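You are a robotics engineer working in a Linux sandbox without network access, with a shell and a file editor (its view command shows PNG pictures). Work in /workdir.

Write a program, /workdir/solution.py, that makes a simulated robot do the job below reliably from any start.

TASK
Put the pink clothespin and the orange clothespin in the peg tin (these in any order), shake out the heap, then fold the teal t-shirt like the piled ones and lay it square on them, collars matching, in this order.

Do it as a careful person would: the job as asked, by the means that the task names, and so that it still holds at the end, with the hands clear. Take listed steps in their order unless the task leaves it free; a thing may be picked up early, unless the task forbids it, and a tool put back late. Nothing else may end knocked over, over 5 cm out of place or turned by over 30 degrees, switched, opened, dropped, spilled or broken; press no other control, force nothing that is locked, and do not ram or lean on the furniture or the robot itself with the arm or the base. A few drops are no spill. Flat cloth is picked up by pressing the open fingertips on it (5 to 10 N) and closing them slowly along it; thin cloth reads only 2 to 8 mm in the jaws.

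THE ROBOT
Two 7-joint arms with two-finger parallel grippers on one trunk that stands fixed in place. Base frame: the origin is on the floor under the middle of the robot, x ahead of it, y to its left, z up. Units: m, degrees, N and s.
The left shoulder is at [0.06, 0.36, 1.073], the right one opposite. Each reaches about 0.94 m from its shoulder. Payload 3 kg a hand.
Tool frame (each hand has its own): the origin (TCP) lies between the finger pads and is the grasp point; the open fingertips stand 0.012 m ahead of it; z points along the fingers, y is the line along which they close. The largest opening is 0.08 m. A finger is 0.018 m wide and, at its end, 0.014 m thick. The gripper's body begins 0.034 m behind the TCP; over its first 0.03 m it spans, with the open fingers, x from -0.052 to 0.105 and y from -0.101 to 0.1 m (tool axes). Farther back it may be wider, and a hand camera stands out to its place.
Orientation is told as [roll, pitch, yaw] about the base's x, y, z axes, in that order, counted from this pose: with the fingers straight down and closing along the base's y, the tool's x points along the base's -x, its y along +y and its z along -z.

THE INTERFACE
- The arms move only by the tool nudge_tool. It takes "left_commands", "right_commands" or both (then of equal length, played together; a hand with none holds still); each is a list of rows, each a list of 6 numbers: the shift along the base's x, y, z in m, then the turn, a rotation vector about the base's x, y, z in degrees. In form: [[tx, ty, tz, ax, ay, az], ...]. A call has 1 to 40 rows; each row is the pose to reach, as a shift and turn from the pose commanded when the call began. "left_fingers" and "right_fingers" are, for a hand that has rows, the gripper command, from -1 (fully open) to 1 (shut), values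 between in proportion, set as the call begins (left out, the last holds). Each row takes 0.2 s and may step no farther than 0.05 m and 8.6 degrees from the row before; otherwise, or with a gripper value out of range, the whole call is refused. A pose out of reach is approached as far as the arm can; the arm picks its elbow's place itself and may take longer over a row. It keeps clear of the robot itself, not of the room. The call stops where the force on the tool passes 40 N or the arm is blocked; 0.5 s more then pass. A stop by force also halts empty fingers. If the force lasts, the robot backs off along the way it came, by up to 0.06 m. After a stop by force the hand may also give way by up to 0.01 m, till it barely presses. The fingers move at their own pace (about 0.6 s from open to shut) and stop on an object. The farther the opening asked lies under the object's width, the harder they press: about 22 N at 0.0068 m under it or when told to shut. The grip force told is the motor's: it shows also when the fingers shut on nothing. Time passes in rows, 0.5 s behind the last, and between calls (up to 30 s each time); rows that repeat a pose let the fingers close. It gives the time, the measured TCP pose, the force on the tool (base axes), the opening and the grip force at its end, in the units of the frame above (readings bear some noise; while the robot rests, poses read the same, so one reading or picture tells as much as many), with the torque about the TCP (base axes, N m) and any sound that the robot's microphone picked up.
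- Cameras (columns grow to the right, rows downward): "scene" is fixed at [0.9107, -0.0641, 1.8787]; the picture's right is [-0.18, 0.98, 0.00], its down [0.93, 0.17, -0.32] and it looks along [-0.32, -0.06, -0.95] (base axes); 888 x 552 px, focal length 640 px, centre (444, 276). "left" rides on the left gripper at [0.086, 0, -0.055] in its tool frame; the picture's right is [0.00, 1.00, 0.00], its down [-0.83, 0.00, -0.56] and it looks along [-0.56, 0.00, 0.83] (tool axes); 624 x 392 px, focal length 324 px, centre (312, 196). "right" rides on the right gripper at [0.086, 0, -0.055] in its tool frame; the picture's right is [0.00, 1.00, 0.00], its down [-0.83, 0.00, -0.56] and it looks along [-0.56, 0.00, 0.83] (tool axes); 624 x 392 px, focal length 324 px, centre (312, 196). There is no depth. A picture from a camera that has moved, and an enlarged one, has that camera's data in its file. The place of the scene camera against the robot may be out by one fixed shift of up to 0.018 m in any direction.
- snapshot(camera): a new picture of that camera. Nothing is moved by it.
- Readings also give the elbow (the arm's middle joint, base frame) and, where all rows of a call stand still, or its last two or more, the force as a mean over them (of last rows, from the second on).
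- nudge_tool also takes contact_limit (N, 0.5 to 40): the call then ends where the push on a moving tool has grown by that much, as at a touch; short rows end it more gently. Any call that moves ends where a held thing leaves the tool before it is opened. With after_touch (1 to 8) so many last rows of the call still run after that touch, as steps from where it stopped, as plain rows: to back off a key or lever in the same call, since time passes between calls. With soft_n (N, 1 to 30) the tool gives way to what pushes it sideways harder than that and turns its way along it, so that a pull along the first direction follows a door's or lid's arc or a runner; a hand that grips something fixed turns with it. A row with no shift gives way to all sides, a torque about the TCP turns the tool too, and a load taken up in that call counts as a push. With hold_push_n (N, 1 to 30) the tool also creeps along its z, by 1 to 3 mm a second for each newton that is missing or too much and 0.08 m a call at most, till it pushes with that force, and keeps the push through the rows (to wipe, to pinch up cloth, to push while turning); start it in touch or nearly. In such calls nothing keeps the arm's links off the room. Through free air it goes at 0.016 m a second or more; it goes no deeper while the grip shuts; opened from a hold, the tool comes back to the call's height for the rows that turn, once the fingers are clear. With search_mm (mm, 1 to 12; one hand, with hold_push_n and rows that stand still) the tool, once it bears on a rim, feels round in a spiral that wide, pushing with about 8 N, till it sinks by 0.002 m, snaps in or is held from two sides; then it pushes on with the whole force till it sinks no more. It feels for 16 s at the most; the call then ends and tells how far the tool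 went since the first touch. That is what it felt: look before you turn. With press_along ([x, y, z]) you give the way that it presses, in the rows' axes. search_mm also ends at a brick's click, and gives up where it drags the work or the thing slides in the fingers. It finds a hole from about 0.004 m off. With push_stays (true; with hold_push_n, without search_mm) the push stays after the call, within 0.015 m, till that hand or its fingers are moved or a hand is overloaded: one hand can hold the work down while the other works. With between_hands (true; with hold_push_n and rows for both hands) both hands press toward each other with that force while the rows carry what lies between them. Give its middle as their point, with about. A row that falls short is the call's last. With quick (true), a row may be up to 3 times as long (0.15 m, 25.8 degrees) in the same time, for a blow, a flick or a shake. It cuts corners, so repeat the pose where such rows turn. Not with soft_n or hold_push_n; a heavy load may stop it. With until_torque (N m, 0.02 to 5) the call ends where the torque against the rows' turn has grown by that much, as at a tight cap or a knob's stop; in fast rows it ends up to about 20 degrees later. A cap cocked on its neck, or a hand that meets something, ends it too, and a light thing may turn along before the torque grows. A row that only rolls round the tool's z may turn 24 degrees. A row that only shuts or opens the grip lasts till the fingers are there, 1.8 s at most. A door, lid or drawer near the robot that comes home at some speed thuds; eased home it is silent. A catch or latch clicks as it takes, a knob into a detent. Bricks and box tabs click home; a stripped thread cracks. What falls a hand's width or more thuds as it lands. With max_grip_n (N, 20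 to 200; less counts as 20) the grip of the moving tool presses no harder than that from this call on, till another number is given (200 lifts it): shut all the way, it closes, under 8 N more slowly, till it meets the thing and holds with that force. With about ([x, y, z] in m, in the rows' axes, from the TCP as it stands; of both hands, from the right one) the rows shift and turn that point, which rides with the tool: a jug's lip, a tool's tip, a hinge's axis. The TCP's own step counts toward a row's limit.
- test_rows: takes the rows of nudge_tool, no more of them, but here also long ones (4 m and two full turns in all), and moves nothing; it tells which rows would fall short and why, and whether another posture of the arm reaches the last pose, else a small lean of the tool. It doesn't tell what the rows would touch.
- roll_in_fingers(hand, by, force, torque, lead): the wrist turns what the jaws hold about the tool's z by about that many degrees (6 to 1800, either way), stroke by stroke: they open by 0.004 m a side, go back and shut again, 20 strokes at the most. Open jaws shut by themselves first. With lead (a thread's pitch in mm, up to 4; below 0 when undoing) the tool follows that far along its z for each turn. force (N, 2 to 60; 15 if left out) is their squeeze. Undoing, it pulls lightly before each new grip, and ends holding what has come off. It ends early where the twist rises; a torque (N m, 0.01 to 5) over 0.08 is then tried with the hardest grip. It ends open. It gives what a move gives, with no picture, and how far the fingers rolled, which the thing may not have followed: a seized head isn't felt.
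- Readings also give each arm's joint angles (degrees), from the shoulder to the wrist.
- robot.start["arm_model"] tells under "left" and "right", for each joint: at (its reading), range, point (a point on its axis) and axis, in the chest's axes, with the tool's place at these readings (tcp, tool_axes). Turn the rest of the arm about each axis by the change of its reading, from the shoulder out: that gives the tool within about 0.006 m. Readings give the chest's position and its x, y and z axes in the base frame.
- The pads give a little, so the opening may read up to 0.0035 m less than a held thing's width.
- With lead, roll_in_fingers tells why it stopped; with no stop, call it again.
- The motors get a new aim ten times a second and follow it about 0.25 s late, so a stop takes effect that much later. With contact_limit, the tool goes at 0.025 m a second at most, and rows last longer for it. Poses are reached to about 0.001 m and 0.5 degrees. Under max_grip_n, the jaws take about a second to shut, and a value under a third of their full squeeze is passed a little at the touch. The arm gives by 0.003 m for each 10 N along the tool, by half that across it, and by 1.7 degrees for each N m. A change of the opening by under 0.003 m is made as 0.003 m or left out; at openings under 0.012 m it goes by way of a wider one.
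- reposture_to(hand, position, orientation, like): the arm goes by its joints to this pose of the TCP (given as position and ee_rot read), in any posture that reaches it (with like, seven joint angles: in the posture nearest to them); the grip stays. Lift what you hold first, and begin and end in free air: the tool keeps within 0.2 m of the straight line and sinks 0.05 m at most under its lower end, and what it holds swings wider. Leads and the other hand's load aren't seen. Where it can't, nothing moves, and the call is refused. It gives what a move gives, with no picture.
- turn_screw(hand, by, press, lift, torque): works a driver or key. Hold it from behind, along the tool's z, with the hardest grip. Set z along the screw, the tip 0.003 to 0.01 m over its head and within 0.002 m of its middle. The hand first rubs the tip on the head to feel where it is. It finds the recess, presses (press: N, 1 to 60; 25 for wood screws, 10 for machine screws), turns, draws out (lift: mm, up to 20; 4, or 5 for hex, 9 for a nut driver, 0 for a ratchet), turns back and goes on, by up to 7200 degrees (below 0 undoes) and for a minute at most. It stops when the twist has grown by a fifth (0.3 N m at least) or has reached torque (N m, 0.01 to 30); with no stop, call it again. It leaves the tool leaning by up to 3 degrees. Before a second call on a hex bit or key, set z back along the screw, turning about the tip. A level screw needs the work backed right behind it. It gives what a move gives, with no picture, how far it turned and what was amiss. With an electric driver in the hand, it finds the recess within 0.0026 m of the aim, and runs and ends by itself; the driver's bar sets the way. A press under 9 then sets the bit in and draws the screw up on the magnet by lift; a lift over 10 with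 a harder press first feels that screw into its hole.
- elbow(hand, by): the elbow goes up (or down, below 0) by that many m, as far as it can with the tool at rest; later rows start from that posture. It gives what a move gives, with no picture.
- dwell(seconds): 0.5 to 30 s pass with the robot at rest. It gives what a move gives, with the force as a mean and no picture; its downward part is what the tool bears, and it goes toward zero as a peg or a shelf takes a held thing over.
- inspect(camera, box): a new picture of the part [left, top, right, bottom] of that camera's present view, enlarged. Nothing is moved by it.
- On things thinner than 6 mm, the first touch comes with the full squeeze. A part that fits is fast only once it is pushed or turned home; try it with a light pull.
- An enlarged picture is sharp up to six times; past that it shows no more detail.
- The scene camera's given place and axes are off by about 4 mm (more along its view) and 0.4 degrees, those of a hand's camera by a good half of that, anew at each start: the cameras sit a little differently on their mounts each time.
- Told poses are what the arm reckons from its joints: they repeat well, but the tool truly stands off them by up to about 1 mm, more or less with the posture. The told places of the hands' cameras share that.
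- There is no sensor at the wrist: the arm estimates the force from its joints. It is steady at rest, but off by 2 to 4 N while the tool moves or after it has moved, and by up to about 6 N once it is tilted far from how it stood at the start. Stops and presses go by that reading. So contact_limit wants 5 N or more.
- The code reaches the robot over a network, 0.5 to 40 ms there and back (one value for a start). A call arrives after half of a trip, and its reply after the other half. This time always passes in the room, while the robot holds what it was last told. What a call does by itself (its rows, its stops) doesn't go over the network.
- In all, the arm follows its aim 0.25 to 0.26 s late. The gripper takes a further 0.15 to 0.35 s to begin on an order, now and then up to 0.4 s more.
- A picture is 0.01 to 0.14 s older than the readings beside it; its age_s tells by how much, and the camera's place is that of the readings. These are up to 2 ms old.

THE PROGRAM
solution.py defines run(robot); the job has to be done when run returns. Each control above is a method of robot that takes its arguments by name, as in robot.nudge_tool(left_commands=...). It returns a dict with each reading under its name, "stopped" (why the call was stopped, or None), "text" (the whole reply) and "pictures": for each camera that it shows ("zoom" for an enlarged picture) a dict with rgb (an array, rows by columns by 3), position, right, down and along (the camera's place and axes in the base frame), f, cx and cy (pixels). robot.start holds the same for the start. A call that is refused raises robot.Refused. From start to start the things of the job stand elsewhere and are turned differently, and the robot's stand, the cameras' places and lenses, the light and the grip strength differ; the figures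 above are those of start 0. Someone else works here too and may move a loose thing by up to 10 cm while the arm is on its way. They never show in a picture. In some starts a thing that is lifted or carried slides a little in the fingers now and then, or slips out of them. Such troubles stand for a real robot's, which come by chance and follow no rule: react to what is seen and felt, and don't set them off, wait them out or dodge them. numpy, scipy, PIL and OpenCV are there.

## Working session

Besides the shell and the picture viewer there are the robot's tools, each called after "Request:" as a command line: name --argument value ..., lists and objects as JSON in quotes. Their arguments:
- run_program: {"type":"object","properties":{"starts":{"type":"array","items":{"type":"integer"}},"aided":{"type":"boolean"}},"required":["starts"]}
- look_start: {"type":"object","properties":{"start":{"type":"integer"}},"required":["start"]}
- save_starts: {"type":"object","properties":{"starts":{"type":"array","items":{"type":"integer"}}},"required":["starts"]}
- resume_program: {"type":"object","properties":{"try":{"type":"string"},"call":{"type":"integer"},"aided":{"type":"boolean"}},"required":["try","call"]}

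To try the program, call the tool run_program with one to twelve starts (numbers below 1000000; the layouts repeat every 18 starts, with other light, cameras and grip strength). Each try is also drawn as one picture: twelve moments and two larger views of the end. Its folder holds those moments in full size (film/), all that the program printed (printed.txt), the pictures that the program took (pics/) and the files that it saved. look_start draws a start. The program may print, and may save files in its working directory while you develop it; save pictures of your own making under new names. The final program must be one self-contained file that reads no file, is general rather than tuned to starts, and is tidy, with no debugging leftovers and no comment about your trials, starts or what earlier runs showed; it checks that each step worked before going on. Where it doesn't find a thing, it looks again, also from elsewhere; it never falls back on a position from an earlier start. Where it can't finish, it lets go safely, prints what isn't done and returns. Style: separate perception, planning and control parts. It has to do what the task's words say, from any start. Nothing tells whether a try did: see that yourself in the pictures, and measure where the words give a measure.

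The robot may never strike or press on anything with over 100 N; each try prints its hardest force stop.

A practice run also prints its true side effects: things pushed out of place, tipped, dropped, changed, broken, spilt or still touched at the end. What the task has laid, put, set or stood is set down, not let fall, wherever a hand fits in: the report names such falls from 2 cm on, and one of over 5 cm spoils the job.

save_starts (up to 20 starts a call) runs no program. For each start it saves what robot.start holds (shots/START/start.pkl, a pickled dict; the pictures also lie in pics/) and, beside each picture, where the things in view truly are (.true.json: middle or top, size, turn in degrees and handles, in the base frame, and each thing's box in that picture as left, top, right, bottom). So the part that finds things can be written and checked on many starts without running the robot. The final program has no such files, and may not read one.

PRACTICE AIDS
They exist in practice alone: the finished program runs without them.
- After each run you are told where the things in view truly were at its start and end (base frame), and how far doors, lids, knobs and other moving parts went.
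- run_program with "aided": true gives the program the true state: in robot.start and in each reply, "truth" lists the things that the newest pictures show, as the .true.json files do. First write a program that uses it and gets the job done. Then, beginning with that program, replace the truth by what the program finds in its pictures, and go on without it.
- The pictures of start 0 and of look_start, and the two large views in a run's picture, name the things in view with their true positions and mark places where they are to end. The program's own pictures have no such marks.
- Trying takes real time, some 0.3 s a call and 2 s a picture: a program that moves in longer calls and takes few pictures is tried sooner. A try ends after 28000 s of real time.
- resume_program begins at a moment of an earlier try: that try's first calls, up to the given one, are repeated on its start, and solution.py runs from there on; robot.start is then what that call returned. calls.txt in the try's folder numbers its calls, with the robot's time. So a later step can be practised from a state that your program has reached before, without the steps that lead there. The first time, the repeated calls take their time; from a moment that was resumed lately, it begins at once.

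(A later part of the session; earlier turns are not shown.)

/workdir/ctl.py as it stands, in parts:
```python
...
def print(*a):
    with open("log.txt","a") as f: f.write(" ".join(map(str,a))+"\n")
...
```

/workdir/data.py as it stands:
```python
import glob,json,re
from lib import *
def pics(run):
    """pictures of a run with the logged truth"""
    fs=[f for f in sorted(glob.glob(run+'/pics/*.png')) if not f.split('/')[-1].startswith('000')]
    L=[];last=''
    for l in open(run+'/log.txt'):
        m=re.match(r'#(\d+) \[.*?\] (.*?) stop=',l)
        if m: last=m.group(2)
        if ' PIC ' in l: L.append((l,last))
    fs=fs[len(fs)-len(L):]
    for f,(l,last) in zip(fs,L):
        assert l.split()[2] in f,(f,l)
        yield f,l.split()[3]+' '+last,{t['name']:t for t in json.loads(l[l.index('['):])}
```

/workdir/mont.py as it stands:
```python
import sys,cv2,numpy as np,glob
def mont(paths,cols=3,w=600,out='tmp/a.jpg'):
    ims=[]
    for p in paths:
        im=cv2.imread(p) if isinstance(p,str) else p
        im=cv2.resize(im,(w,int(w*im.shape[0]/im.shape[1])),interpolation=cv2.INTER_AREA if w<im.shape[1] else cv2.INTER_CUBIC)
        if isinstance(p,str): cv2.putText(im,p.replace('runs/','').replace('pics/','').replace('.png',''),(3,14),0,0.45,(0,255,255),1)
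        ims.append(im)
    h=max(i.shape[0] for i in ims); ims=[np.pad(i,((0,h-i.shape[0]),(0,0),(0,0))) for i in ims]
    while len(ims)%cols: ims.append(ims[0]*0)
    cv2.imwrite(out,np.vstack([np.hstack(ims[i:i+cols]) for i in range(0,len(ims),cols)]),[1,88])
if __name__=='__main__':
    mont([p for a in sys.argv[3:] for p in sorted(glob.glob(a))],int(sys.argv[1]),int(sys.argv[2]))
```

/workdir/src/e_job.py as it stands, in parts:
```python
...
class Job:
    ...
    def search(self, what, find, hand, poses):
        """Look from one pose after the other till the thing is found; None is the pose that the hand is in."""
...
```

View /workdir/tmp/a.jpg

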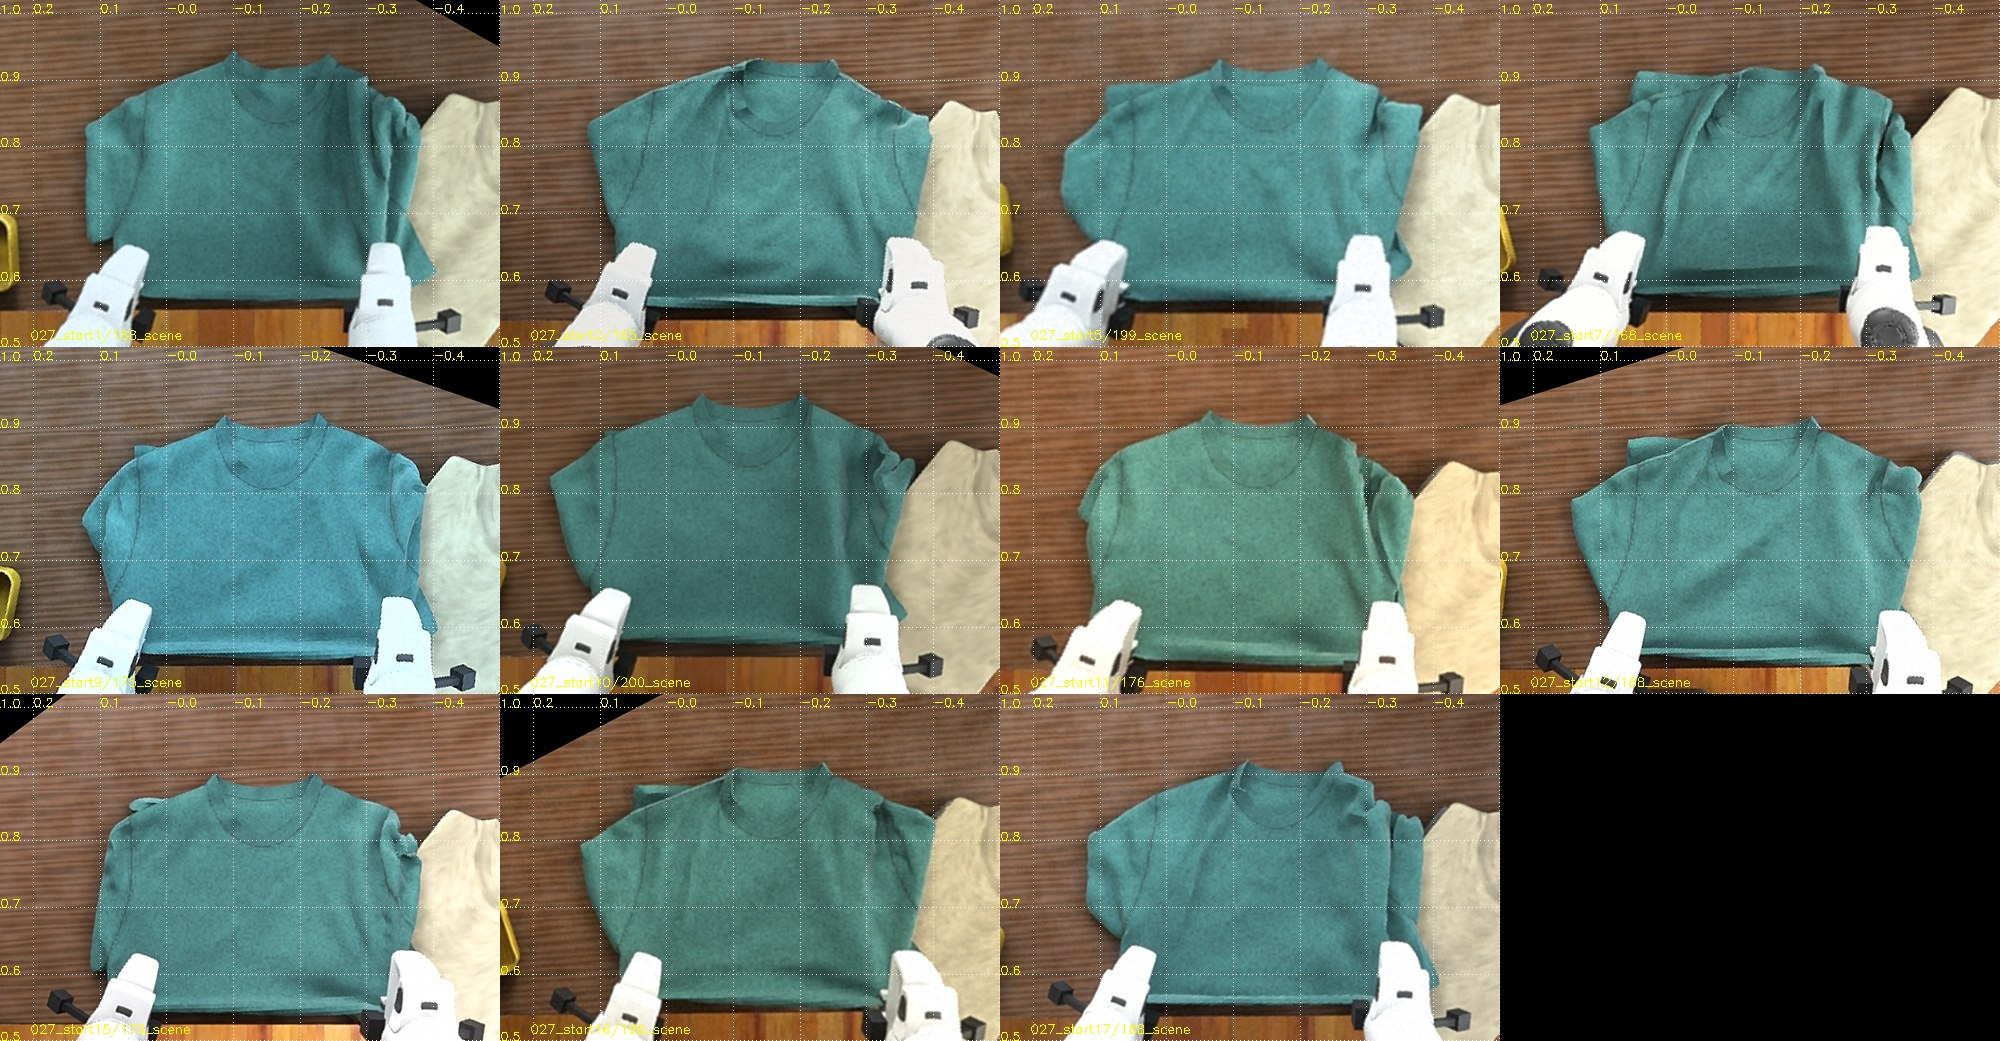

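```bash
cd /workdir && python st.py '027_*' 'take_waist' left 0.753 0.42,1.12,-0.32,0.22 0.0014 6 0; for s in 1 2 5 7 9 10 11 12 15 16 17; do echo "== $s"; awk '/^CROSS/{f=1} f&&/press:|pinch:920/{h=$0; getline; print substr(h,1,40), $0} f&&/^GAP/{exit}' runs/027_start$s/log.txt | cut -c1-170 | tail -2; done
```

```text
== 1
#144 [231.2s rt1779] press:629 pinch:918      l [0.5513, -0.1716, 0.7676] [0.3, -24.0, -22.4] F [-1.7, 0.1, 8.7] gap 0.0494 q [55.3, 50.6, -9.6, 97.4, -19.4, 11.8, 46.6]
#145 [237.9s rt1892] pinch:920 take_wais      l [0.5522, -0.1725, 0.7681] [0.0, -24.3, -22.2] F [-0.7, -0.6, 7.7] gap 0.0034 q [55.5, 50.7, -9.8, 97.4, -19.4, 11.3, 46.9]
== 2
#140 [212.7s rt1705] press:629 pinch:918      l [0.5516, -0.1766, 0.7668] [0.3, -23.9, -21.8] F [-0.7, -0.9, 8.0] gap 0.0498 q [58.5, 51.6, -12.2, 96.6, -12.8, 12.0, 42.8
#141 [219.4s rt1803] pinch:920 take_wais      l [0.552, -0.1768, 0.7671] [-0.1, -24.0, -21.9] F [-0.2, 0.1, 8.0] gap 0.0027 q [58.1, 51.6, -11.9, 96.7, -12.8, 11.6, 42.5]
== 5
#155 [234.9s rt1985] press:629 pinch:918      l [0.5507, -0.1646, 0.7668] [0.1, -24.0, -21.8] F [-2.1, 0.1, 7.6] gap 0.0501 q [58.3, 50.5, -12.6, 99.2, -12.6, 10.3, 42.2]
#156 [241.6s rt2099] pinch:920 take_wais      l [0.5516, -0.1648, 0.767] [-0.1, -24.2, -21.5] F [-0.7, -1.2, 7.8] gap 0.0042 q [58.3, 50.5, -12.7, 99.3, -12.5, 9.9, 42.4]
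== 7
#127 [212.1s rt1856] press:629 pinch:918      l [0.551, -0.192, 0.7671] [0.2, -24.0, -22.0] F [-3.0, 2.0, 7.0] gap 0.0498 q [55.0, 52.6, -8.1, 93.0, -21.4, 14.6, 49.1]
#128 [218.8s rt1982] pinch:920 take_wais      l [0.5518, -0.1922, 0.7674] [0.3, -24.2, -22.1] F [-1.3, -0.8, 7.7] gap 0.003 q [55.1, 52.7, -8.2, 92.9, -21.5, 14.5, 49.1]
== 9
#132 [205.2s rt1664] press:629 pinch:918      l [0.5508, -0.1857, 0.7664] [0.3, -24.0, -21.7] F [-1.5, 2.6, 4.2] gap 0.0501 q [56.8, 52.2, -10.2, 94.6, -17.5, 13.4, 46.7]
#133 [211.9s rt1755] pinch:920 take_wais      l [0.5513, -0.1857, 0.7668] [-0.1, -24.1, -21.7] F [0.8, 1.8, 6.0] gap 0.0042 q [56.6, 52.2, -10.0, 94.7, -17.5, 13.1, 46.5]
== 10
#155 [218.0s rt1820] press:629 pinch:918      l [0.5623, -0.1631, 0.7673] [-0.2, -24.2, -21.7] F [-1.7, 0.8, 5.4] gap 0.0503 q [55.7, 51.0, -10.9, 97.7, -14.8, 10.7, 42.6
#156 [224.8s rt1932] pinch:920 take_wais      l [0.563, -0.1628, 0.7675] [-0.2, -24.1, -21.6] F [-0.6, 0.6, 4.3] gap 0.0045 q [55.6, 51.0, -10.8, 97.6, -14.7, 10.8, 42.6]
== 11
#136 [214.9s rt2209] press:629 pinch:918      l [0.5535, -0.1738, 0.7668] [0.2, -24.3, -29.3] F [-0.8, 1.4, 7.2] gap 0.0497 q [51.6, 50.9, -6.0, 97.4, -20.9, 9.6, 39.4]
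#137 [221.6s rt2346] pinch:920 take_wais      l [0.554, -0.1743, 0.7666] [-0.2, -24.2, -28.9] F [0.4, 0.0, 7.8] gap 0.0041 q [51.2, 50.9, -5.6, 97.2, -20.6, 9.6, 39.2]
== 12
#145 [227.8s rt1722] press:629 pinch:918      l [0.5503, -0.1712, 0.7666] [0.1, -23.8, -23.0] F [-1.8, -0.8, 5.8] gap 0.0496 q [55.3, 50.6, -9.5, 97.8, -18.4, 11.4, 45.1]
#146 [234.5s rt1823] pinch:920 take_wais      l [0.551, -0.1707, 0.767] [0.1, -23.8, -22.9] F [0.2, -0.2, 5.8] gap 0.0024 q [55.2, 50.6, -9.5, 97.8, -18.4, 11.3, 45.0]
== 15
#135 [223.4s rt2205] press:629 pinch:918      l [0.5517, -0.1744, 0.7667] [0.3, -23.7, -25.0] F [-2.7, 1.7, 6.6] gap 0.0503 q [53.4, 50.9, -7.5, 96.8, -20.6, 11.7, 44.3]
#136 [230.2s rt2350] pinch:920 take_wais      l [0.5521, -0.1756, 0.7671] [-0.2, -24.1, -24.9] F [-1.8, 0.7, 7.4] gap 0.0035 q [53.2, 50.9, -7.4, 96.9, -20.6, 11.0, 44.2]
== 16
#153 [222.3s rt1823] press:629 pinch:918      l [0.5504, -0.1696, 0.767] [0.0, -23.9, -21.7] F [-3.0, 1.7, 4.9] gap 0.0499 q [57.3, 50.7, -11.4, 98.2, -15.1, 11.1, 44.3]
#154 [229.0s rt1951] pinch:920 take_wais      l [0.5517, -0.1699, 0.7673] [-0.3, -24.2, -21.4] F [-3.3, 1.9, 6.6] gap 0.0038 q [57.2, 50.8, -11.4, 98.1, -15.0, 10.7, 44.3
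== 17
#144 [222.2s rt1963] press:629 pinch:918      l [0.5515, -0.1947, 0.7668] [0.2, -23.8, -23.5] F [-1.6, 0.5, 7.3] gap 0.0505 q [55.4, 52.9, -8.3, 92.6, -18.4, 14.4, 45.2]
#145 [228.9s rt2065] pinch:920 take_wais      l [0.5524, -0.1951, 0.7671] [0.0, -24.1, -23.5] F [0.8, 0.4, 8.6] gap 0.004 q [55.5, 53.0, -8.5, 92.6, -18.4, 13.9, 45.3]
```

View /workdir/tmp/a.jpg

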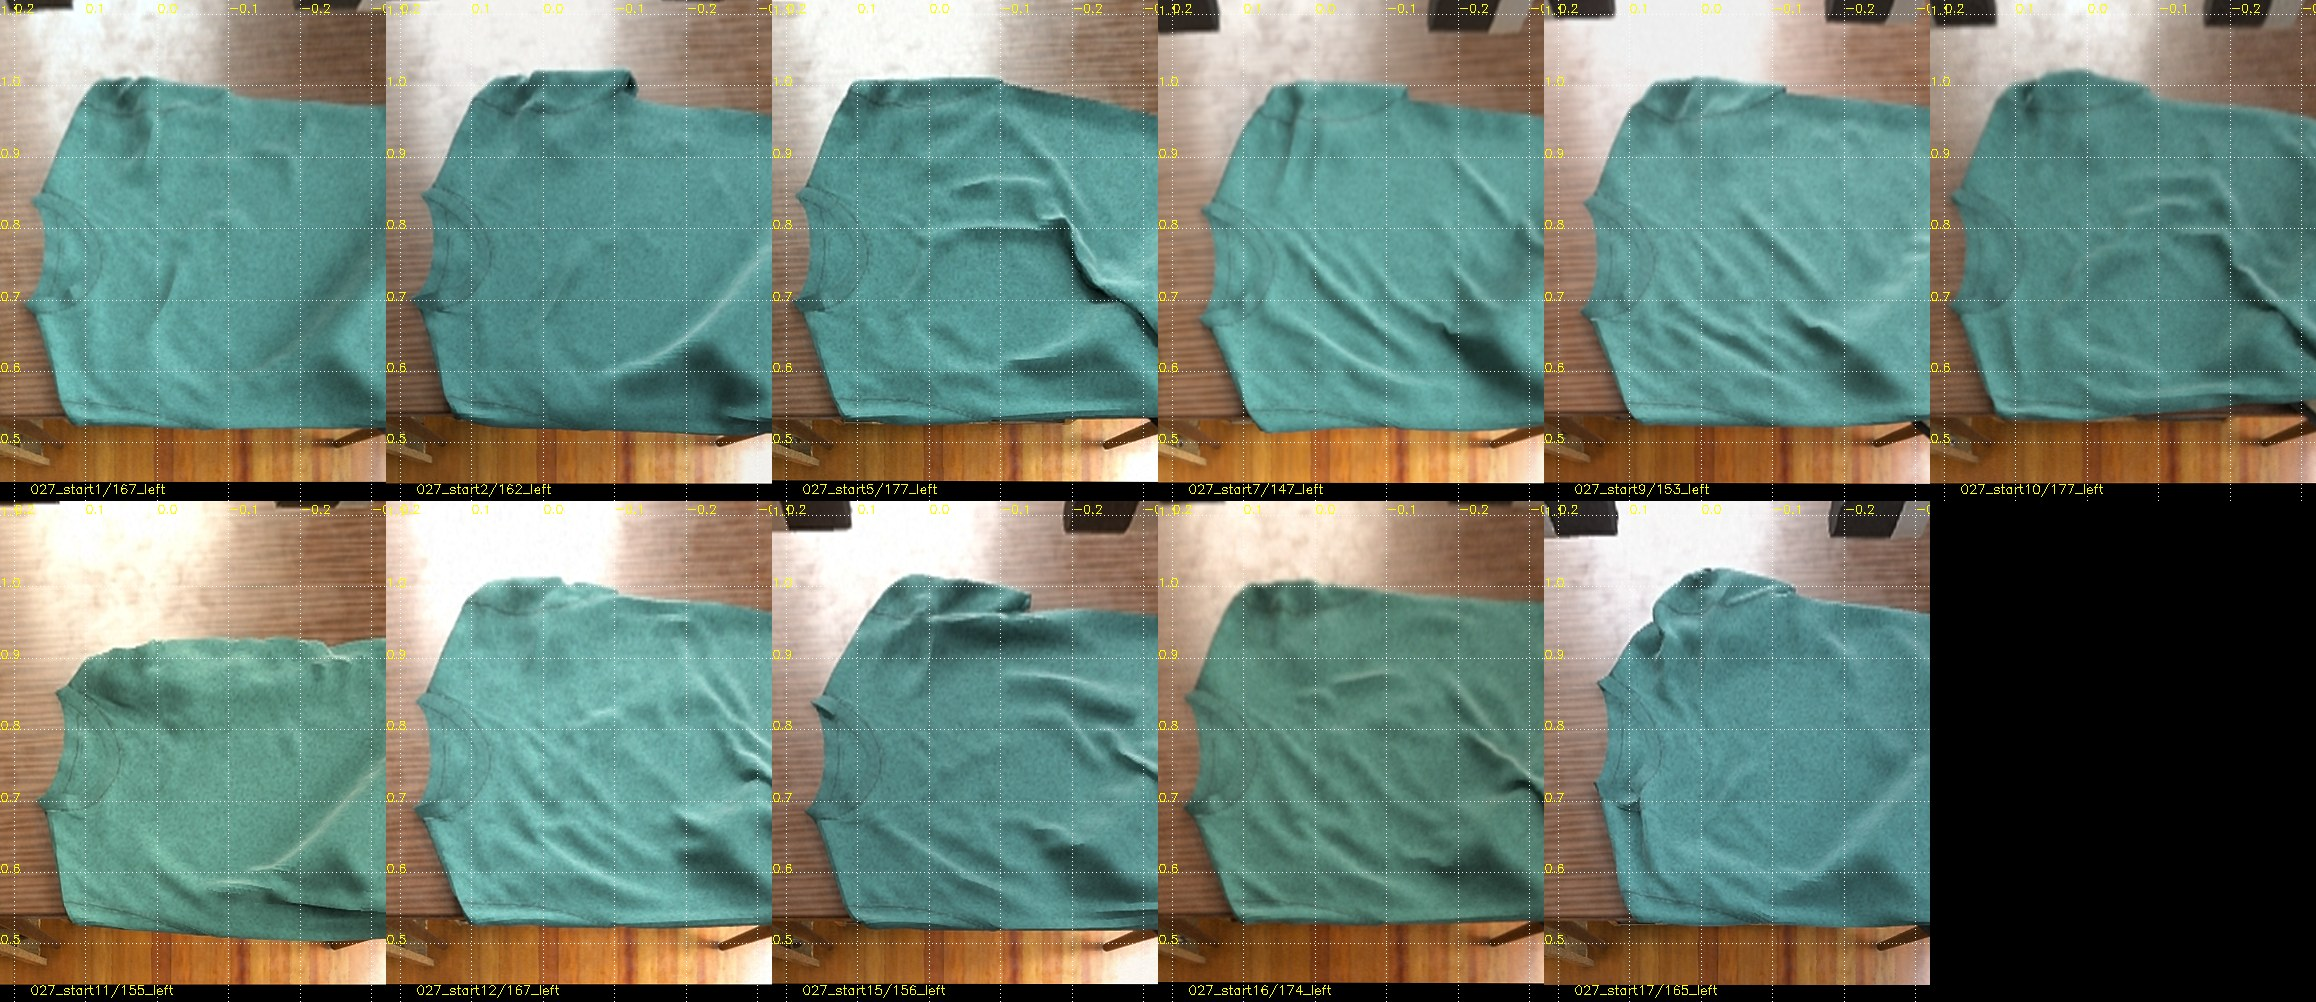

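```bash
cd /workdir && python - <<'EOF'
import re,glob
for run in sorted(glob.glob('runs/02[567]_*'),key=lambda r:(r[5:8],int(re.findall(r'\d+',r)[-1]))):
    L=open(run+'/log.txt').read().split('\n')
    out=[];out2=[]
    for i,l in enumerate(L):
        if l.startswith('#') and 'PIC' not in l:
            g=[float(re.search(r'gap ([\d.]+)',L[i+k]).group(1))*1000 for k in (1,2)]
            if 'lay_doubled' in l: out.append('%.1f/%.1f'%tuple(g))
            if 'lay_on_pile' in l and g[0]<15: out2.append('%.1f/%.1f'%tuple(g))
    nf=[l.split()[-1] for l in L if l.startswith('NECKFIT')]
    if out: print(run[5:].ljust(12),' '.join(out),'| misfit',nf[1:2],'|',' '.join(out2))
EOF
```

```text
025_start0   2.6/4.2 2.6/4.2 2.6/2.9 2.6/2.9 3.2/3.2 | misfit ['0.0023'] | 3.2/4.2 3.2/4.2 3.2/4.2 3.2/4.5 3.2/4.2 3.2/4.2 3.2/4.5 3.2/4.2 3.2/4.2 3.2/4.5 2.9/4.2 2.9/4.2 2.9/4.5
025_start2   2.7/3.4 2.7/3.4 2.7/3.0 2.7/3.0 2.7/3.0 | misfit ['0.0017'] | 3.4/4.2 3.4/4.2 3.4/4.2 3.4/4.2 3.4/4.2 3.4/4.2 3.4/4.2 3.4/4.2 3.4/4.2 3.4/4.2 3.4/4.2 3.4/4.2 3.4/4.2
025_start3   2.3/3.4 2.3/3.4 2.3/3.4 2.3/3.4 2.7/3.4 | misfit ['0.0033'] | 3.0/3.4
025_start4   3.4/4.2 3.4/4.2 3.4/3.8 3.4/3.8 3.4/4.2 | misfit ['0.0011'] | 2.7/3.8 2.7/3.8 2.7/3.8 2.7/3.8 2.7/3.8 2.7/3.8 2.7/3.8 2.7/3.8 2.7/3.8 2.7/3.8 2.7/3.8 2.7/3.8 2.7/3.8
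025_start5   2.7/3.6 2.7/3.6 2.7/3.6 2.7/3.6 2.7/3.9 | misfit ['0.0017'] | 2.4/5.1 2.4/5.1 2.4/5.1 2.4/5.1 2.4/5.1 2.4/5.1 2.4/5.1 2.4/5.1 2.4/5.1 2.4/5.1 2.4/5.1 2.4/5.1 2.4/5.1
025_start7   2.0/3.5 2.2/3.5 2.0/3.2 2.0/3.2 2.0/3.5 | misfit ['0.0025'] | 4.3/4.5 4.0/4.5 4.0/4.5 4.0/4.5 4.0/4.5 4.0/4.5 4.0/4.5 4.0/4.5 4.0/4.5 4.0/4.5 3.7/4.5 3.7/4.5 3.7/4.5
025_start8   3.1/4.1 3.1/4.1 3.1/3.9 3.1/3.9 3.1/4.1 | misfit ['0.0011'] | 2.6/3.4 2.6/3.4 2.6/3.4 2.6/3.4 2.6/3.4 2.6/3.4 2.6/3.4 2.6/3.4 2.6/3.4 2.4/3.4 2.6/3.4 2.6/3.4 2.4/3.4
025_start9   2.5/3.4 2.5/3.4 2.5/3.4 2.5/3.4 2.8/3.4 | misfit ['0.0036'] | 3.1/3.6 2.2/3.6 2.2/3.6 2.2/3.6 2.2/3.6 2.2/3.6 2.2/3.6 2.2/3.6 2.2/3.6 2.2/3.6 2.2/3.6 2.2/3.6 2.2/3.6
025_start13  1.9/3.6 1.9/3.6 1.9/3.5 1.9/3.6 1.9/3.7 | misfit ['0.0038'] | 2.8/3.7 2.8/3.7 2.8/3.7 2.8/3.7 2.8/3.7 2.8/3.7 2.8/3.7 2.8/3.7 2.8/3.7 2.8/3.7 2.8/3.7 2.8/3.7 2.8/3.7
025_start14  1.9/3.0 1.9/3.0 1.9/3.0 1.9/3.0 1.9/3.0 | misfit ['0.0026'] | 3.5/4.3 3.5/4.3 3.5/4.3 3.5/4.6 3.2/4.3 3.2/4.3 3.2/4.6 3.2/4.6 3.2/4.6 3.2/4.6 3.2/4.6 3.2/4.6 3.2/4.6
025_start17  2.5/2.5 2.5/2.5 2.2/2.5 2.2/2.5 2.2/3.0 | misfit ['0.005'] | 3.0/3.0 3.0/3.0 3.0/3.0 3.0/3.0 3.0/3.0 3.0/3.0 3.0/3.0 3.0/3.0 3.0/3.0 3.0/3.0 3.0/3.0 3.0/3.0 3.0/3.0
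026_start0   3.2/3.5 3.5/3.5 3.2/3.2 3.2/3.2 3.5/3.5 | misfit ['0.0012'] | 3.8/7.4 3.8/7.4 3.8/7.4 3.8/7.4
026_start1   3.4/3.4 3.4/3.4 3.4/3.4 3.4/3.0 3.8/3.0 | misfit ['0.0011'] | 2.7/6.8 2.7/6.8 2.7/6.8 2.7/6.8
026_start2   2.7/4.2 2.7/4.2 2.7/3.8 2.3/3.8 1.9/4.2 | misfit ['0.0033'] | 2.7/5.7 2.7/5.7 2.7/5.7 2.7/5.7
026_start3   2.3/3.4 2.7/3.4 2.3/3.4 2.3/3.4 2.7/3.4 | misfit ['0.0028'] | 2.7/6.8 2.7/6.8 2.7/6.8 2.7/6.8
026_start4   2.3/4.2 2.3/4.2 2.3/4.2 2.3/4.2 2.3/4.2 | misfit ['0.0026'] | 3.4/6.5 2.7/6.5 2.7/6.5 3.0/6.5
026_start5   2.4/3.9 2.4/3.9 2.4/3.9 2.4/3.9 2.7/4.2 | misfit ['0.0022'] | 3.3/7.5 3.0/7.5 3.0/7.5 3.0/7.5
026_start7   2.7/3.5 2.7/3.5 2.7/3.5 2.0/3.2 2.0/4.5 | misfit ['0.0041'] | 3.5/6.5 3.5/6.5 3.5/6.5 3.5/6.5
026_start8   2.2/3.6 2.2/3.6 2.2/3.6 2.4/3.7 2.4/4.3 | misfit ['0.0028'] | 3.2/6.8 3.1/6.8 3.1/6.6 3.1/7.0
026_start13  2.5/3.5 2.5/3.5 2.3/3.5 2.3/3.5 2.3/3.5 | misfit ['0.0009'] | 2.6/7.0 2.5/7.0 2.5/7.0 2.6/7.1
026_start14  2.4/3.2 2.4/3.2 2.2/3.2 2.2/3.2 2.2/3.5 | misfit ['0.001'] | 4.1/5.7 4.1/5.7 4.1/5.7 4.1/5.7
026_start17  2.0/3.7 2.0/3.7 2.0/3.7 2.0/3.7 2.0/4.3 | misfit ['0.0027'] | 2.2/6.3 2.2/6.3 2.2/6.3 2.2/6.3
027_start1   3.0/3.8 3.0/3.8 3.0/3.8 3.0/3.8 3.4/4.2 | misfit ['0.0011'] | 4.6/6.8 4.6/6.8 4.6/6.8 4.6/6.8
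027_start2   2.7/3.8 2.7/3.8 2.7/3.8 2.7/3.8 3.0/4.2 | misfit ['0.0038'] | 3.8/7.6 3.8/7.6 3.8/7.6 3.8/7.6
027_start5   3.9/4.2 3.9/4.2 3.9/4.2 3.9/4.2 3.9/4.8 | misfit ['0.0012'] | 3.6/8.1 3.6/8.4 3.6/8.4 3.6/8.4
027_start7   2.0/4.5 2.0/4.5 2.0/4.5 2.0/4.5 2.0/5.0 | misfit ['0.0041'] | 2.7/6.0 2.7/6.0 2.7/6.0 2.7/6.7
027_start9   3.9/4.5 3.9/4.5 3.9/4.5 3.9/4.5 3.9/4.8 | misfit ['0.0014'] | 4.2/5.0 4.2/5.0 4.2/5.0 3.9/5.0
027_start10  4.0/4.3 4.0/4.3 4.0/4.3 3.7/4.3 4.3/4.7 | misfit ['0.0011'] | 5.5/6.5 0.0/6.5
027_start11  3.8/4.3 3.8/4.3 3.8/4.3 3.8/4.3 4.3/3.8 | misfit ['0.0014'] | 2.6/7.2 2.6/7.2 2.6/7.2 2.4/7.2
027_start12  2.2/4.2 2.2/4.2 2.2/4.2 2.2/4.0 2.4/3.7 | misfit ['0.0026'] | 4.8/6.5 0.0/6.5
027_start15  3.4/3.6 3.4/3.6 3.4/3.6 3.4/3.6 3.6/3.9 | misfit ['0.0014'] | 3.9/6.3 3.9/6.3 3.9/6.3 3.9/6.2
027_start16  2.6/4.1 2.9/4.1 2.6/4.1 2.6/4.1 2.6/3.8 | misfit ['0.0034'] | 4.6/7.8 4.6/8.1 4.6/7.8 4.6/7.8
027_start17  3.5/3.5 3.5/3.5 3.5/3.5 3.5/3.5 3.7/3.7 | misfit ['0.0016'] | 4.5/6.3 4.5/6.3 4.5/6.3 4.5/6.3
```

```bash
cd /workdir && python - <<'EOF'
from data import pics
import cv2,numpy as np,re
from mont import mont
ims=[]
for s in (6,10):
    L=list(pics(f'runs/027_start{s}'))
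    k=[i for i,(f,c,t) in enumerate(L) if 'locate_heap' in c and 'left' in f][2]
    for f,c,t in L[k:]:
        if 'locate_heap' in c and 'right' in f or 'locate_pile' in c: continue
        im=cv2.imread(f); cv2.putText(im,f[9:].replace('pics/','')+' '+' '.join(re.findall(r'take_\w+|locate_\w+',c)),(5,20),0,0.6,(0,255,255),2); ims.append(im)
        T=t.get('teal t-shirt'); print(f[9:],c,T and np.round(T['own_corners'],2).tolist(),T and T['neck'])
mont(ims[:20],5,400)
EOF
grep -E '^(LOBE|TAIL|NECK |TROUBLE)' runs/027_start6/log.txt; grep -B3 'pick_pin' runs/027_start9/log.txt | grep '^#' | sed -n 1,12p | cut -c1-100
```

```text
start6/pics/167_left.png look:716 look_from:726 locate_heap:751 [[0.72, -0.11, 0.75], [0.78, -0.01, 0.75], [0.65, -0.02, 0.76], [0.66, 0.03, 0.83]] [0.695, 0.047, 0.768]
start6/pics/178_right.png look:716 take_tail:981 fold_shirt:1126 [[0.64, 0.08, 0.83], [0.66, 0.03, 0.77], [0.68, 0.21, 0.84], [0.62, 0.17, 1.37]] [0.721, 0.189, 1.203]
start6/pics/192_left.png look:716 look_from:726 search:732 [[0.75, -0.2, 0.76], [0.84, -0.39, 0.93], [0.64, -0.03, 0.75], [0.85, 0.26, 0.77]] [0.855, 0.226, 0.752]
start6/pics/194_left.png look:716 look_from:726 search:732 [[0.75, -0.2, 0.76], [0.84, -0.39, 0.93], [0.64, -0.03, 0.75], [0.85, 0.26, 0.77]] [0.855, 0.226, 0.752]
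start6/pics/205_left.png look:716 look_from:726 locate_heap:751 [[0.7, -0.08, 0.81], [0.69, 0.14, 0.8], [0.71, -0.14, 0.75], [0.58, 0.03, 0.75]] [0.75, 0.067, 0.752]
start6/pics/216_right.png look:716 take_tail:981 fold_shirt:1126 [[0.55, 0.17, 1.08], [0.62, 0.18, 1.4], [0.58, 0.11, 0.83], [0.62, 0.13, 0.75]] [0.665, 0.015, 0.756]
start6/pics/229_left.png look:716 look_from:726 search:732 [[0.8, 0.21, 0.75], [0.88, 0.28, 0.75], [0.81, -0.14, 0.75], [0.79, -0.27, 0.75]] [0.847, -0.391, 0.939]
start6/pics/231_left.png look:716 look_from:726 search:732 [[0.8, 0.21, 0.75], [0.88, 0.28, 0.75], [0.81, -0.14, 0.75], [0.79, -0.27, 0.75]] [0.847, -0.39, 0.94]
start6/pics/242_left.png look:716 look_from:726 locate_heap:751 [[0.64, -0.01, 0.75], [0.65, 0.11, 0.76], [0.72, -0.03, 0.8], [0.68, -0.11, 0.76]] [0.682, 0.11, 0.804]
start6/pics/252_right.png look:716 take_tail:981 fold_shirt:1126 [[0.67, 0.2, 1.16], [0.66, 0.17, 1.39], [0.68, 0.08, 1.07], [0.62, 0.1, 1.07]] [0.636, 0.157, 1.409]
start6/pics/255_right.png look:716 look_from:726 search:732 [[0.67, 0.2, 1.16], [0.66, 0.17, 1.39], [0.68, 0.08, 1.07], [0.62, 0.1, 1.07]] [0.636, 0.157, 1.41]
start6/pics/271_right.png look:716 look_from:726 search:732 [[0.71, 0.01, 0.77], [0.7, 0.09, 0.77], [0.67, -0.13, 0.76], [0.6, -0.1, 0.76]] [0.706, 0.082, 0.803]
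start6/pics/273_right.png look:716 look_from:726 search:732 [[0.71, 0.01, 0.77], [0.7, 0.09, 0.77], [0.67, -0.13, 0.76], [0.6, -0.1, 0.76]] [0.706, 0.082, 0.803]
start6/pics/275_right.png look:716 look_from:726 search:732 [[0.71, 0.01, 0.77], [0.7, 0.09, 0.77], [0.67, -0.13, 0.76], [0.6, -0.1, 0.76]] [0.706, 0.082, 0.803]
start10/pics/232_left.png look:716 look_from:726 locate_heap:751 [[0.69, 0.02, 0.81], [0.67, -0.11, 0.75], [0.67, -0.02, 0.75], [0.82, -0.02, 0.76]] [0.643, 0.053, 0.782]
start10/pics/243_right.png look:716 take_tail:981 fold_shirt:1126 [[0.64, 0.13, 1.24], [0.59, 0.2, 0.98], [0.64, 0.18, 0.89], [0.7, 0.08, 1.26]] [0.55, 0.159, 1.178]
start10/pics/245_right.png look:716 look_from:726 search:732 [[0.64, 0.13, 1.24], [0.58, 0.21, 0.98], [0.63, 0.19, 0.89], [0.69, 0.08, 1.26]] [0.563, 0.163, 1.175]
start10/pics/255_left.png look:716 look_from:726 locate_heap:751 [[0.76, -0.1, 0.75], [0.76, 0.03, 0.75], [0.66, -0.07, 0.75], [0.7, -0.02, 0.83]] [0.589, 0.014, 0.778]
start10/pics/266_right.png look:716 take_tail:981 fold_shirt:1126 [[0.65, 0.1, 0.81], [0.67, 0.2, 0.75], [0.62, 0.16, 0.99], [0.61, 0.12, 1.24]] [0.649, 0.152, 1.369]
start10/pics/268_right.png look:716 look_from:726 search:732 [[0.64, 0.11, 0.81], [0.67, 0.2, 0.75], [0.61, 0.16, 0.99], [0.62, 0.12, 1.24]] [0.65, 0.152, 1.37]
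start10/pics/278_left.png look:716 look_from:726 locate_heap:751 [[0.67, -0.06, 0.75], [0.76, -0.02, 0.75], [0.62, -0.06, 0.78], [0.64, 0.01, 0.8]] [0.677, 0.071, 0.781]
start10/pics/289_right.png look:716 take_tail:981 fold_shirt:1126 [[0.58, 0.18, 0.83], [0.77, 0.12, 0.75], [0.67, 0.2, 0.96], [0.58, 0.18, 1.23]] [0.629, 0.182, 1.327]
start10/pics/291_right.png look:716 look_from:726 search:732 [[0.57, 0.18, 0.83], [0.77, 0.12, 0.75], [0.66, 0.22, 0.96], [0.58, 0.18, 1.23]] [0.629, 0.182, 1.328]
start10/pics/307_right.png look:716 look_from:726 search:732 [[0.6, -0.01, 0.75], [0.83, -0.12, 0.75], [0.67, 0.02, 0.76], [0.57, 0.04, 0.76]] [0.64, 0.132, 0.757]
start10/pics/309_right.png look:716 look_from:726 search:732 [[0.6, -0.01, 0.75], [0.83, -0.12, 0.75], [0.67, 0.02, 0.76], [0.57, 0.04, 0.76]] [0.64, 0.132, 0.757]
start10/pics/311_right.png look:716 look_from:726 search:732 [[0.6, -0.01, 0.75], [0.83, -0.12, 0.75], [0.67, 0.02, 0.76], [0.57, 0.04, 0.76]] [0.64, 0.132, 0.757]
LOBE [0.804, 0.0978] -117.856 1.3673
TAIL [0.623, -0.025] 95.6088
NECK [0.7944, 0.1916] 125.7725 0.0025
TROUBLE the shirt slipped out of the fingers
LOBE [0.646, 0.0895] -62.1199 52.2363
TAIL [0.694, 0.0151] 99.2702
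NECK [0.9117, 0.2209] 105.7786 0.0048
NECK [0.9095, 0.2214] 106.3735 0.0048
TROUBLE the shoulder was not found
LOBE [0.7159, 0.1717] -110.2747 13.463
TAIL [0.687, -0.0012] 93.8401
NECK [0.8203, -0.1957] -175.4006 0.0062
NECK [0.8059, -0.1008] 172.5236 0.0061
TROUBLE the shoulder was not found
LOBE [0.662, 0.122] -84.4638 35.7824
TROUBLE the shirt's lowest corner was not found
#10 PIC right look:716 [{"name": "pink clothespin", "centre": [0.673, -0.58, 0.758], "yaw": -90.0}, 
#11 [7.4s rt18] pick_pin:812 pass_pin_over:858 stop=None
#12 PIC right look:716 [{"name": "pink clothespin", "centre": [0.673, -0.58, 0.758], "yaw": -90.0}, 
#13 [8.5s rt21] pick_pin:822 pass_pin_over:858 stop=None
#14 [10.6s rt24] pick_pin:823 pass_pin_over:858 stop=None
#15 [11.9s rt26] pick_pin:826 pass_pin_over:858 stop=None
#16 [13.4s rt28] pick_pin:830 pass_pin_over:858 stop=None
#22 PIC right look:716 [{"name": "pink clothespin", "centre": [0.606, -0.597, 0.758], "yaw": -90.0},
#23 [21.6s rt41] pick_pin:812 pass_pin_over:858 stop=None
#24 PIC right look:716 [{"name": "pink clothespin", "centre": [0.606, -0.597, 0.758], "yaw": -90.0},
#25 [22.7s rt43] pick_pin:822 pass_pin_over:858 stop=None
#26 [24.8s rt45] pick_pin:823 pass_pin_over:858 stop=None
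```

View /workdir/tmp/a.jpg

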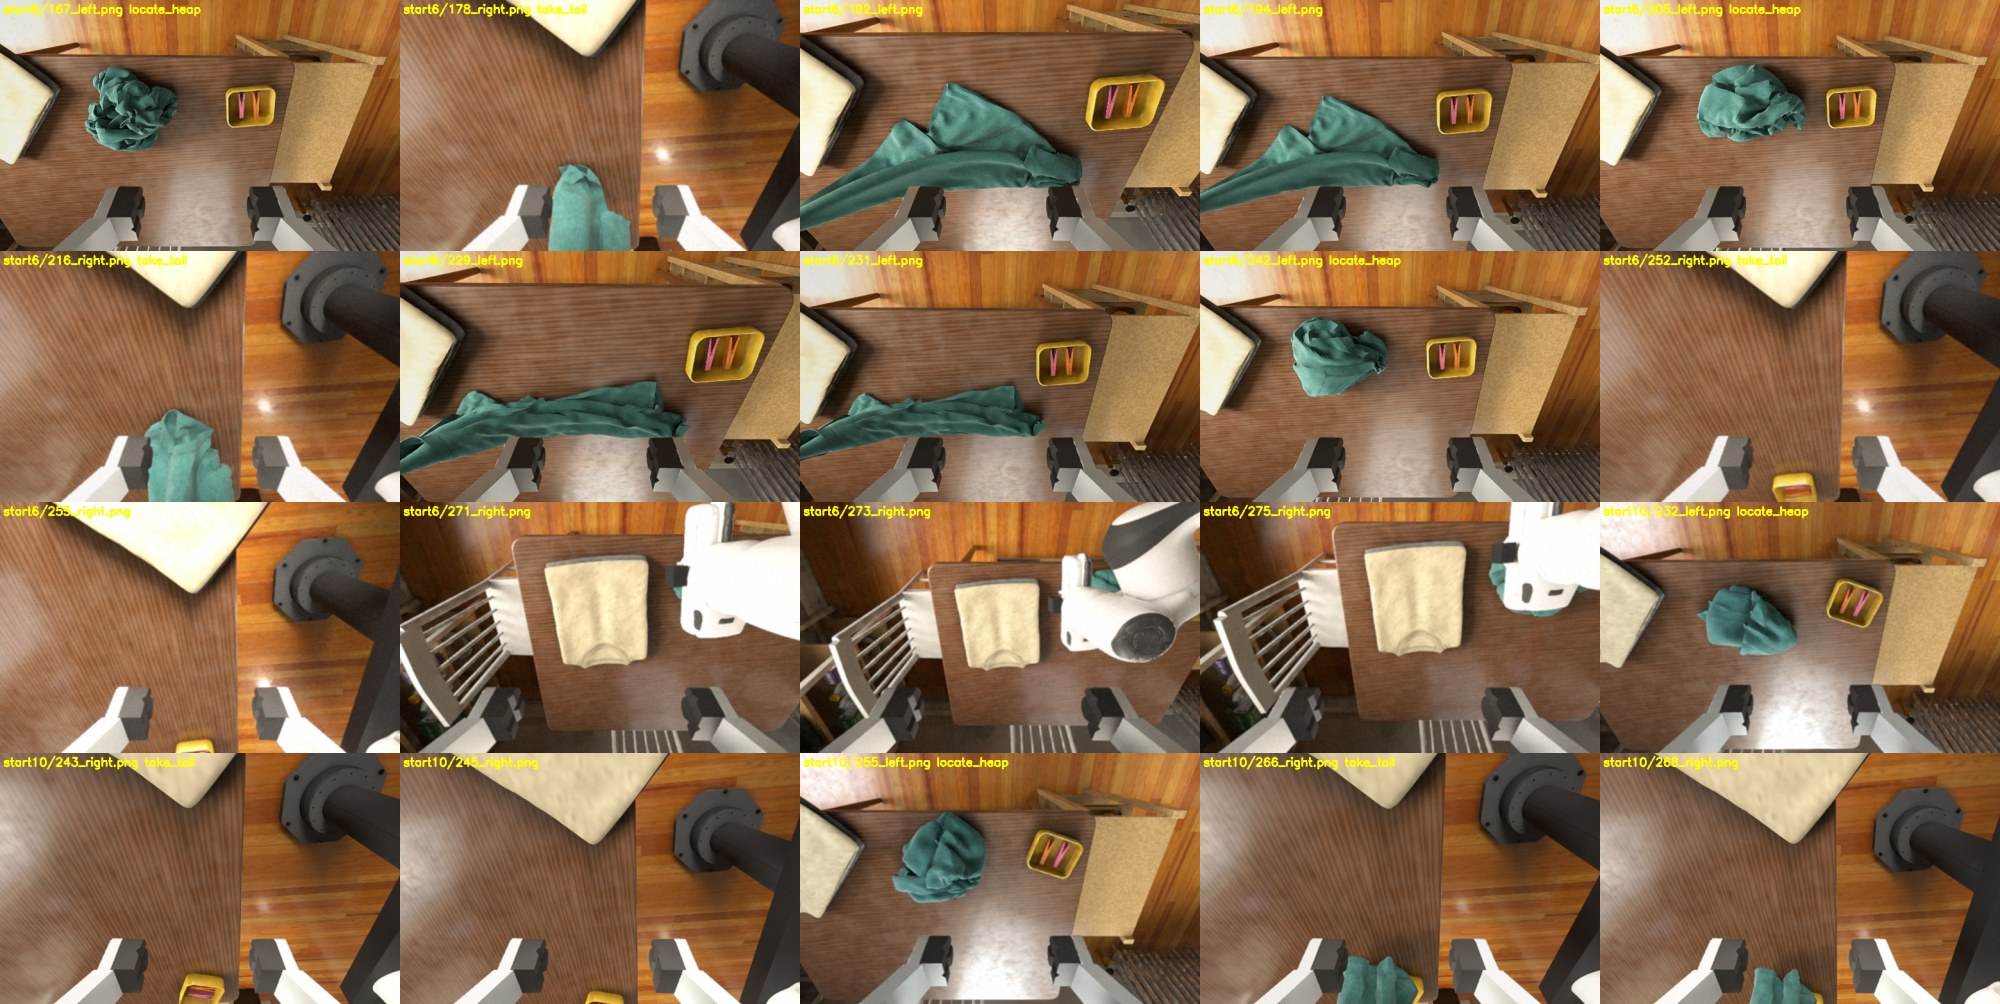

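```bash
cd /workdir && for s in 021_start1 021_start9; do echo == $s; grep -B9 -A2 -m1 'left the tool' runs/$s/log.txt | cut -c1-200; done; for s in 018_start9 020_start14 024_start9 025_start8; do echo == $s; grep -B3 -A2 -m1 'left the tool' runs/$s/log.txt | grep -v '^     l' | cut -c1-200; done; python - <<'EOF'
import pickle
for n in (0,6,10,12):
    d=pickle.load(open(f'/workdir/shots/{n}/start.pkl','rb')); print(n,[k for k in d if k not in ('pictures',)][:40] if n==0 else '', d['left_gripper_force'])
EOF
```

```text
== 021_start1
#114 [172.3s rt1111] press:576 pinch:816 stop=None
     l [0.6385, 0.1695, 1.3959] [-9.0, -70.3, -8.8] F [1.1, 0.4, -0.9] gap 0.0042 q [14.2, -16.0, 4.2, 120.6, 5.7, 4.8, -1.4]
     r [0.6186, -0.009, 0.768] [0.1, -0.3, 89.7] F [-0.4, -0.8, 0.3] gap 0.0555 q [16.0, 46.6, 17.3, 99.1, -20.3, 37.3, -45.3]
#115 [174.2s rt1142] press:576 pinch:816 stop=None
     l [0.6384, 0.1694, 1.3959] [-9.0, -70.3, -8.8] F [1.0, 0.2, -0.9] gap 0.0042 q [14.2, -16.0, 4.2, 120.6, 5.7, 4.8, -1.4]
     r [0.6185, -0.0095, 0.7625] [-0.1, -0.2, 89.6] F [-2.2, -0.9, 6.6] gap 0.0555 q [16.2, 47.2, 16.9, 98.9, -20.6, 36.8, -45.0]
#116 [175.3s rt1161] pinch:817 take_tail:859 stop=stopped in row 1 (right hand): the force on the tool passed its limit at 40 N (the readings are from after the stop); the commanded pose is now the me
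     l [0.6385, 0.1694, 1.3959] [-9.0, -70.3, -8.8] F [1.3, 0.2, -1.2] gap 0.0042 q [14.2, -16.0, 4.2, 120.6, 5.7, 4.8, -1.4]
     r [0.6195, -0.0088, 0.7631] [0.0, -0.3, 89.9] F [-2.2, -2.5, 1.0] gap 0.0243 q [16.1, 47.3, 17.0, 98.7, -20.6, 36.9, -45.4]
#117 [176.7s rt1190] lay_diagonal:864 run:1006 stop=stopped in row 4 (right hand): the held thing left the tool; the commanded pose is now the measured one
     l [0.6214, 0.204, 1.4176] [-9.0, -70.3, -8.8] F [-0.6, 0.5, -2.1] gap 0.0042 q [18.2, -20.7, -1.5, 121.8, 9.2, 8.4, -6.9]
     r [0.6114, -0.0565, 0.8852] [-0.4, 0.0, 89.9] F [0.1, -0.6, 0.4] gap 0.0 q [8.4, 29.2, 21.7, 109.4, -15.4, 43.9, -51.2]
== 021_start9
     l [0.4838, -0.0325, 0.774] [0.3, 0.3, -90.0] F [0.5, 2.9, -2.9] gap 0.0039 q [30.7, 34.8, 11.2, 119.2, -14.9, 27.2, -36.8]
     r [0.7565, -0.019, 0.7822] [-0.1, 0.3, 89.7] F [-0.6, -0.4, -1.9] gap 0.0697 q [13.4, 67.5, 22.4, 57.6, -24.6, 59.0, -54.0]
#149 [248.8s rt2919] press:576 pinch:816 stop=None
     l [0.4836, -0.0325, 0.7741] [0.3, 0.3, -90.0] F [0.6, 3.1, -2.7] gap 0.0039 q [30.7, 34.8, 11.2, 119.3, -14.9, 27.2, -36.8]
     r [0.7568, -0.019, 0.7683] [0.1, 0.1, 89.7] F [0.5, -2.2, 7.9] gap 0.0697 q [13.7, 69.6, 22.2, 55.8, -24.5, 58.7, -54.5]
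#150 [254.3s rt3061] pinch:817 take_collar_end:967 stop=None
     l [0.4847, -0.0324, 0.7746] [0.4, 0.2, -90.0] F [4.2, 3.2, -3.2] gap 0.0039 q [30.7, 34.8, 11.1, 119.2, -15.0, 27.1, -36.8]
     r [0.756, -0.0182, 0.7673] [-0.1, -0.3, 90.1] F [-6.5, -1.5, 8.1] gap 0.0028 q [13.5, 69.3, 22.3, 56.6, -24.5, 57.9, -54.8]
ENDGAP 0.0028
#151 [255.6s rt3081] lay_on_pile:976 run:1010 stop=stopped in row 3 (right hand): the held thing left the tool; the commanded pose is now the measured one
     l [0.4841, -0.0318, 0.8555] [7.1, -7.0, -88.6] F [1.1, 2.3, -1.1] gap 0.0039 q [28.2, 22.2, 13.4, 128.4, -13.3, 20.4, -35.9]
     r [0.7561, -0.0194, 0.8482] [-6.1, -2.5, 91.6] F [0.6, -0.8, -0.5] gap 0.0 q [9.9, 56.0, 23.7, 71.2, -25.2, 51.0, -53.6]
== 018_start9
#43 [52.3s rt92] pick_pin:649 pass_pin_over:662 stop=None
     r [0.7781, -0.5798, 0.8692] [-0.3, 0.1, 3.7] F [0.6, -0.5, -0.2] gap 0.0134 q [-10.0, 50.3, -10.0, 72.6, 8.7, 57.8, -24.8]
#44 [55.9s rt99] pass_pin_over:663 put_pins_in_tin:618 stop=stopped in row 16 (right hand): the held thing left the tool; the commanded pose is now the measured one
     r [0.683, -0.2017, 0.9696] [-0.5, 0.1, 1.7] F [0.8, -2.1, -1.4] gap 0.0 q [17.6, 22.2, -3.6, 103.5, 1.1, 54.5, 11.9]
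== 020_start14
#51 [58.4s rt196] pick_pin:679 pass_pin_over:710 stop=None
     r [0.7639, -0.5968, 0.8334] [-0.1, 0.1, 0.3] F [2.0, -1.2, -1.0] gap 0.0135 q [-8.5, 52.5, -14.0, 75.3, 13.6, 54.0, -25.5]
#52 [60.3s rt199] pass_pin_over:711 put_pins_in_tin:643 stop=stopped in row 7 (right hand): the held thing left the tool; the commanded pose is now the measured one
     r [0.6442, -0.3115, 0.8334] [-0.1, -0.1, -0.2] F [2.1, -1.8, 1.0] gap 0.0035 q [18.9, 28.1, -13.9, 119.3, 11.5, 33.8, -2.8]
== 024_start9
#15 [12.8s rt29] pick_pin:741 pass_pin_over:771 stop=None
     r [0.6751, -0.5807, 0.8335] [-0.1, 0.0, -0.2] F [1.1, 0.0, -1.4] gap 0.014 q [-14.3, 36.4, -5.9, 103.3, 5.2, 40.6, -22.8]
#16 [14.7s rt33] pass_pin_over:772 put_pins_in_tin:706 stop=stopped in row 6 (right hand): the held thing left the tool; the commanded pose is now the measured one
     r [0.6309, -0.3514, 0.8339] [-0.1, -0.1, -0.3] F [0.0, -0.1, 0.2] gap 0.0 q [4.2, 25.4, -3.2, 122.7, 2.4, 31.8, -0.5]
== 025_start8
#46 [55.0s rt116] pick_pin:743 pass_pin_over:773 stop=None
     r [0.7758, -0.5923, 0.8337] [0.1, 0.0, 1.6] F [0.8, 1.4, 1.6] gap 0.0139 q [-8.4, 54.6, -14.0, 71.3, 13.8, 55.7, -26.1]
#47 [57.5s rt123] pass_pin_over:774 put_pins_in_tin:708 stop=stopped in row 9 (right hand): the held thing left the tool; the commanded pose is now the measured one
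     r [0.6085, -0.2272, 0.8334] [-0.2, -0.2, 0.1] F [-1.0, 0.2, 0.3] gap 0.0 q [26.9, 25.2, -12.7, 124.2, 9.8, 31.4, 6.8]
0 ['stopped', 'text', 'time', 'left_position', 'left_ee_rot', 'left_wrist_force', 'left_ft_torque', 'left_finger_gap', 'left_gripper_force', 'left_joint angles', 'left_elbow', 'right_position', 'right_ee_rot', 'right_wrist_force', 'right_ft_torque', 'right_finger_gap', 'right_gripper_force', 'right_joint angles', 'right_elbow', 'chest position', 'chest axes', 'arm_model'] 0.1
6  0.0
10  0.0
12  0.0
```

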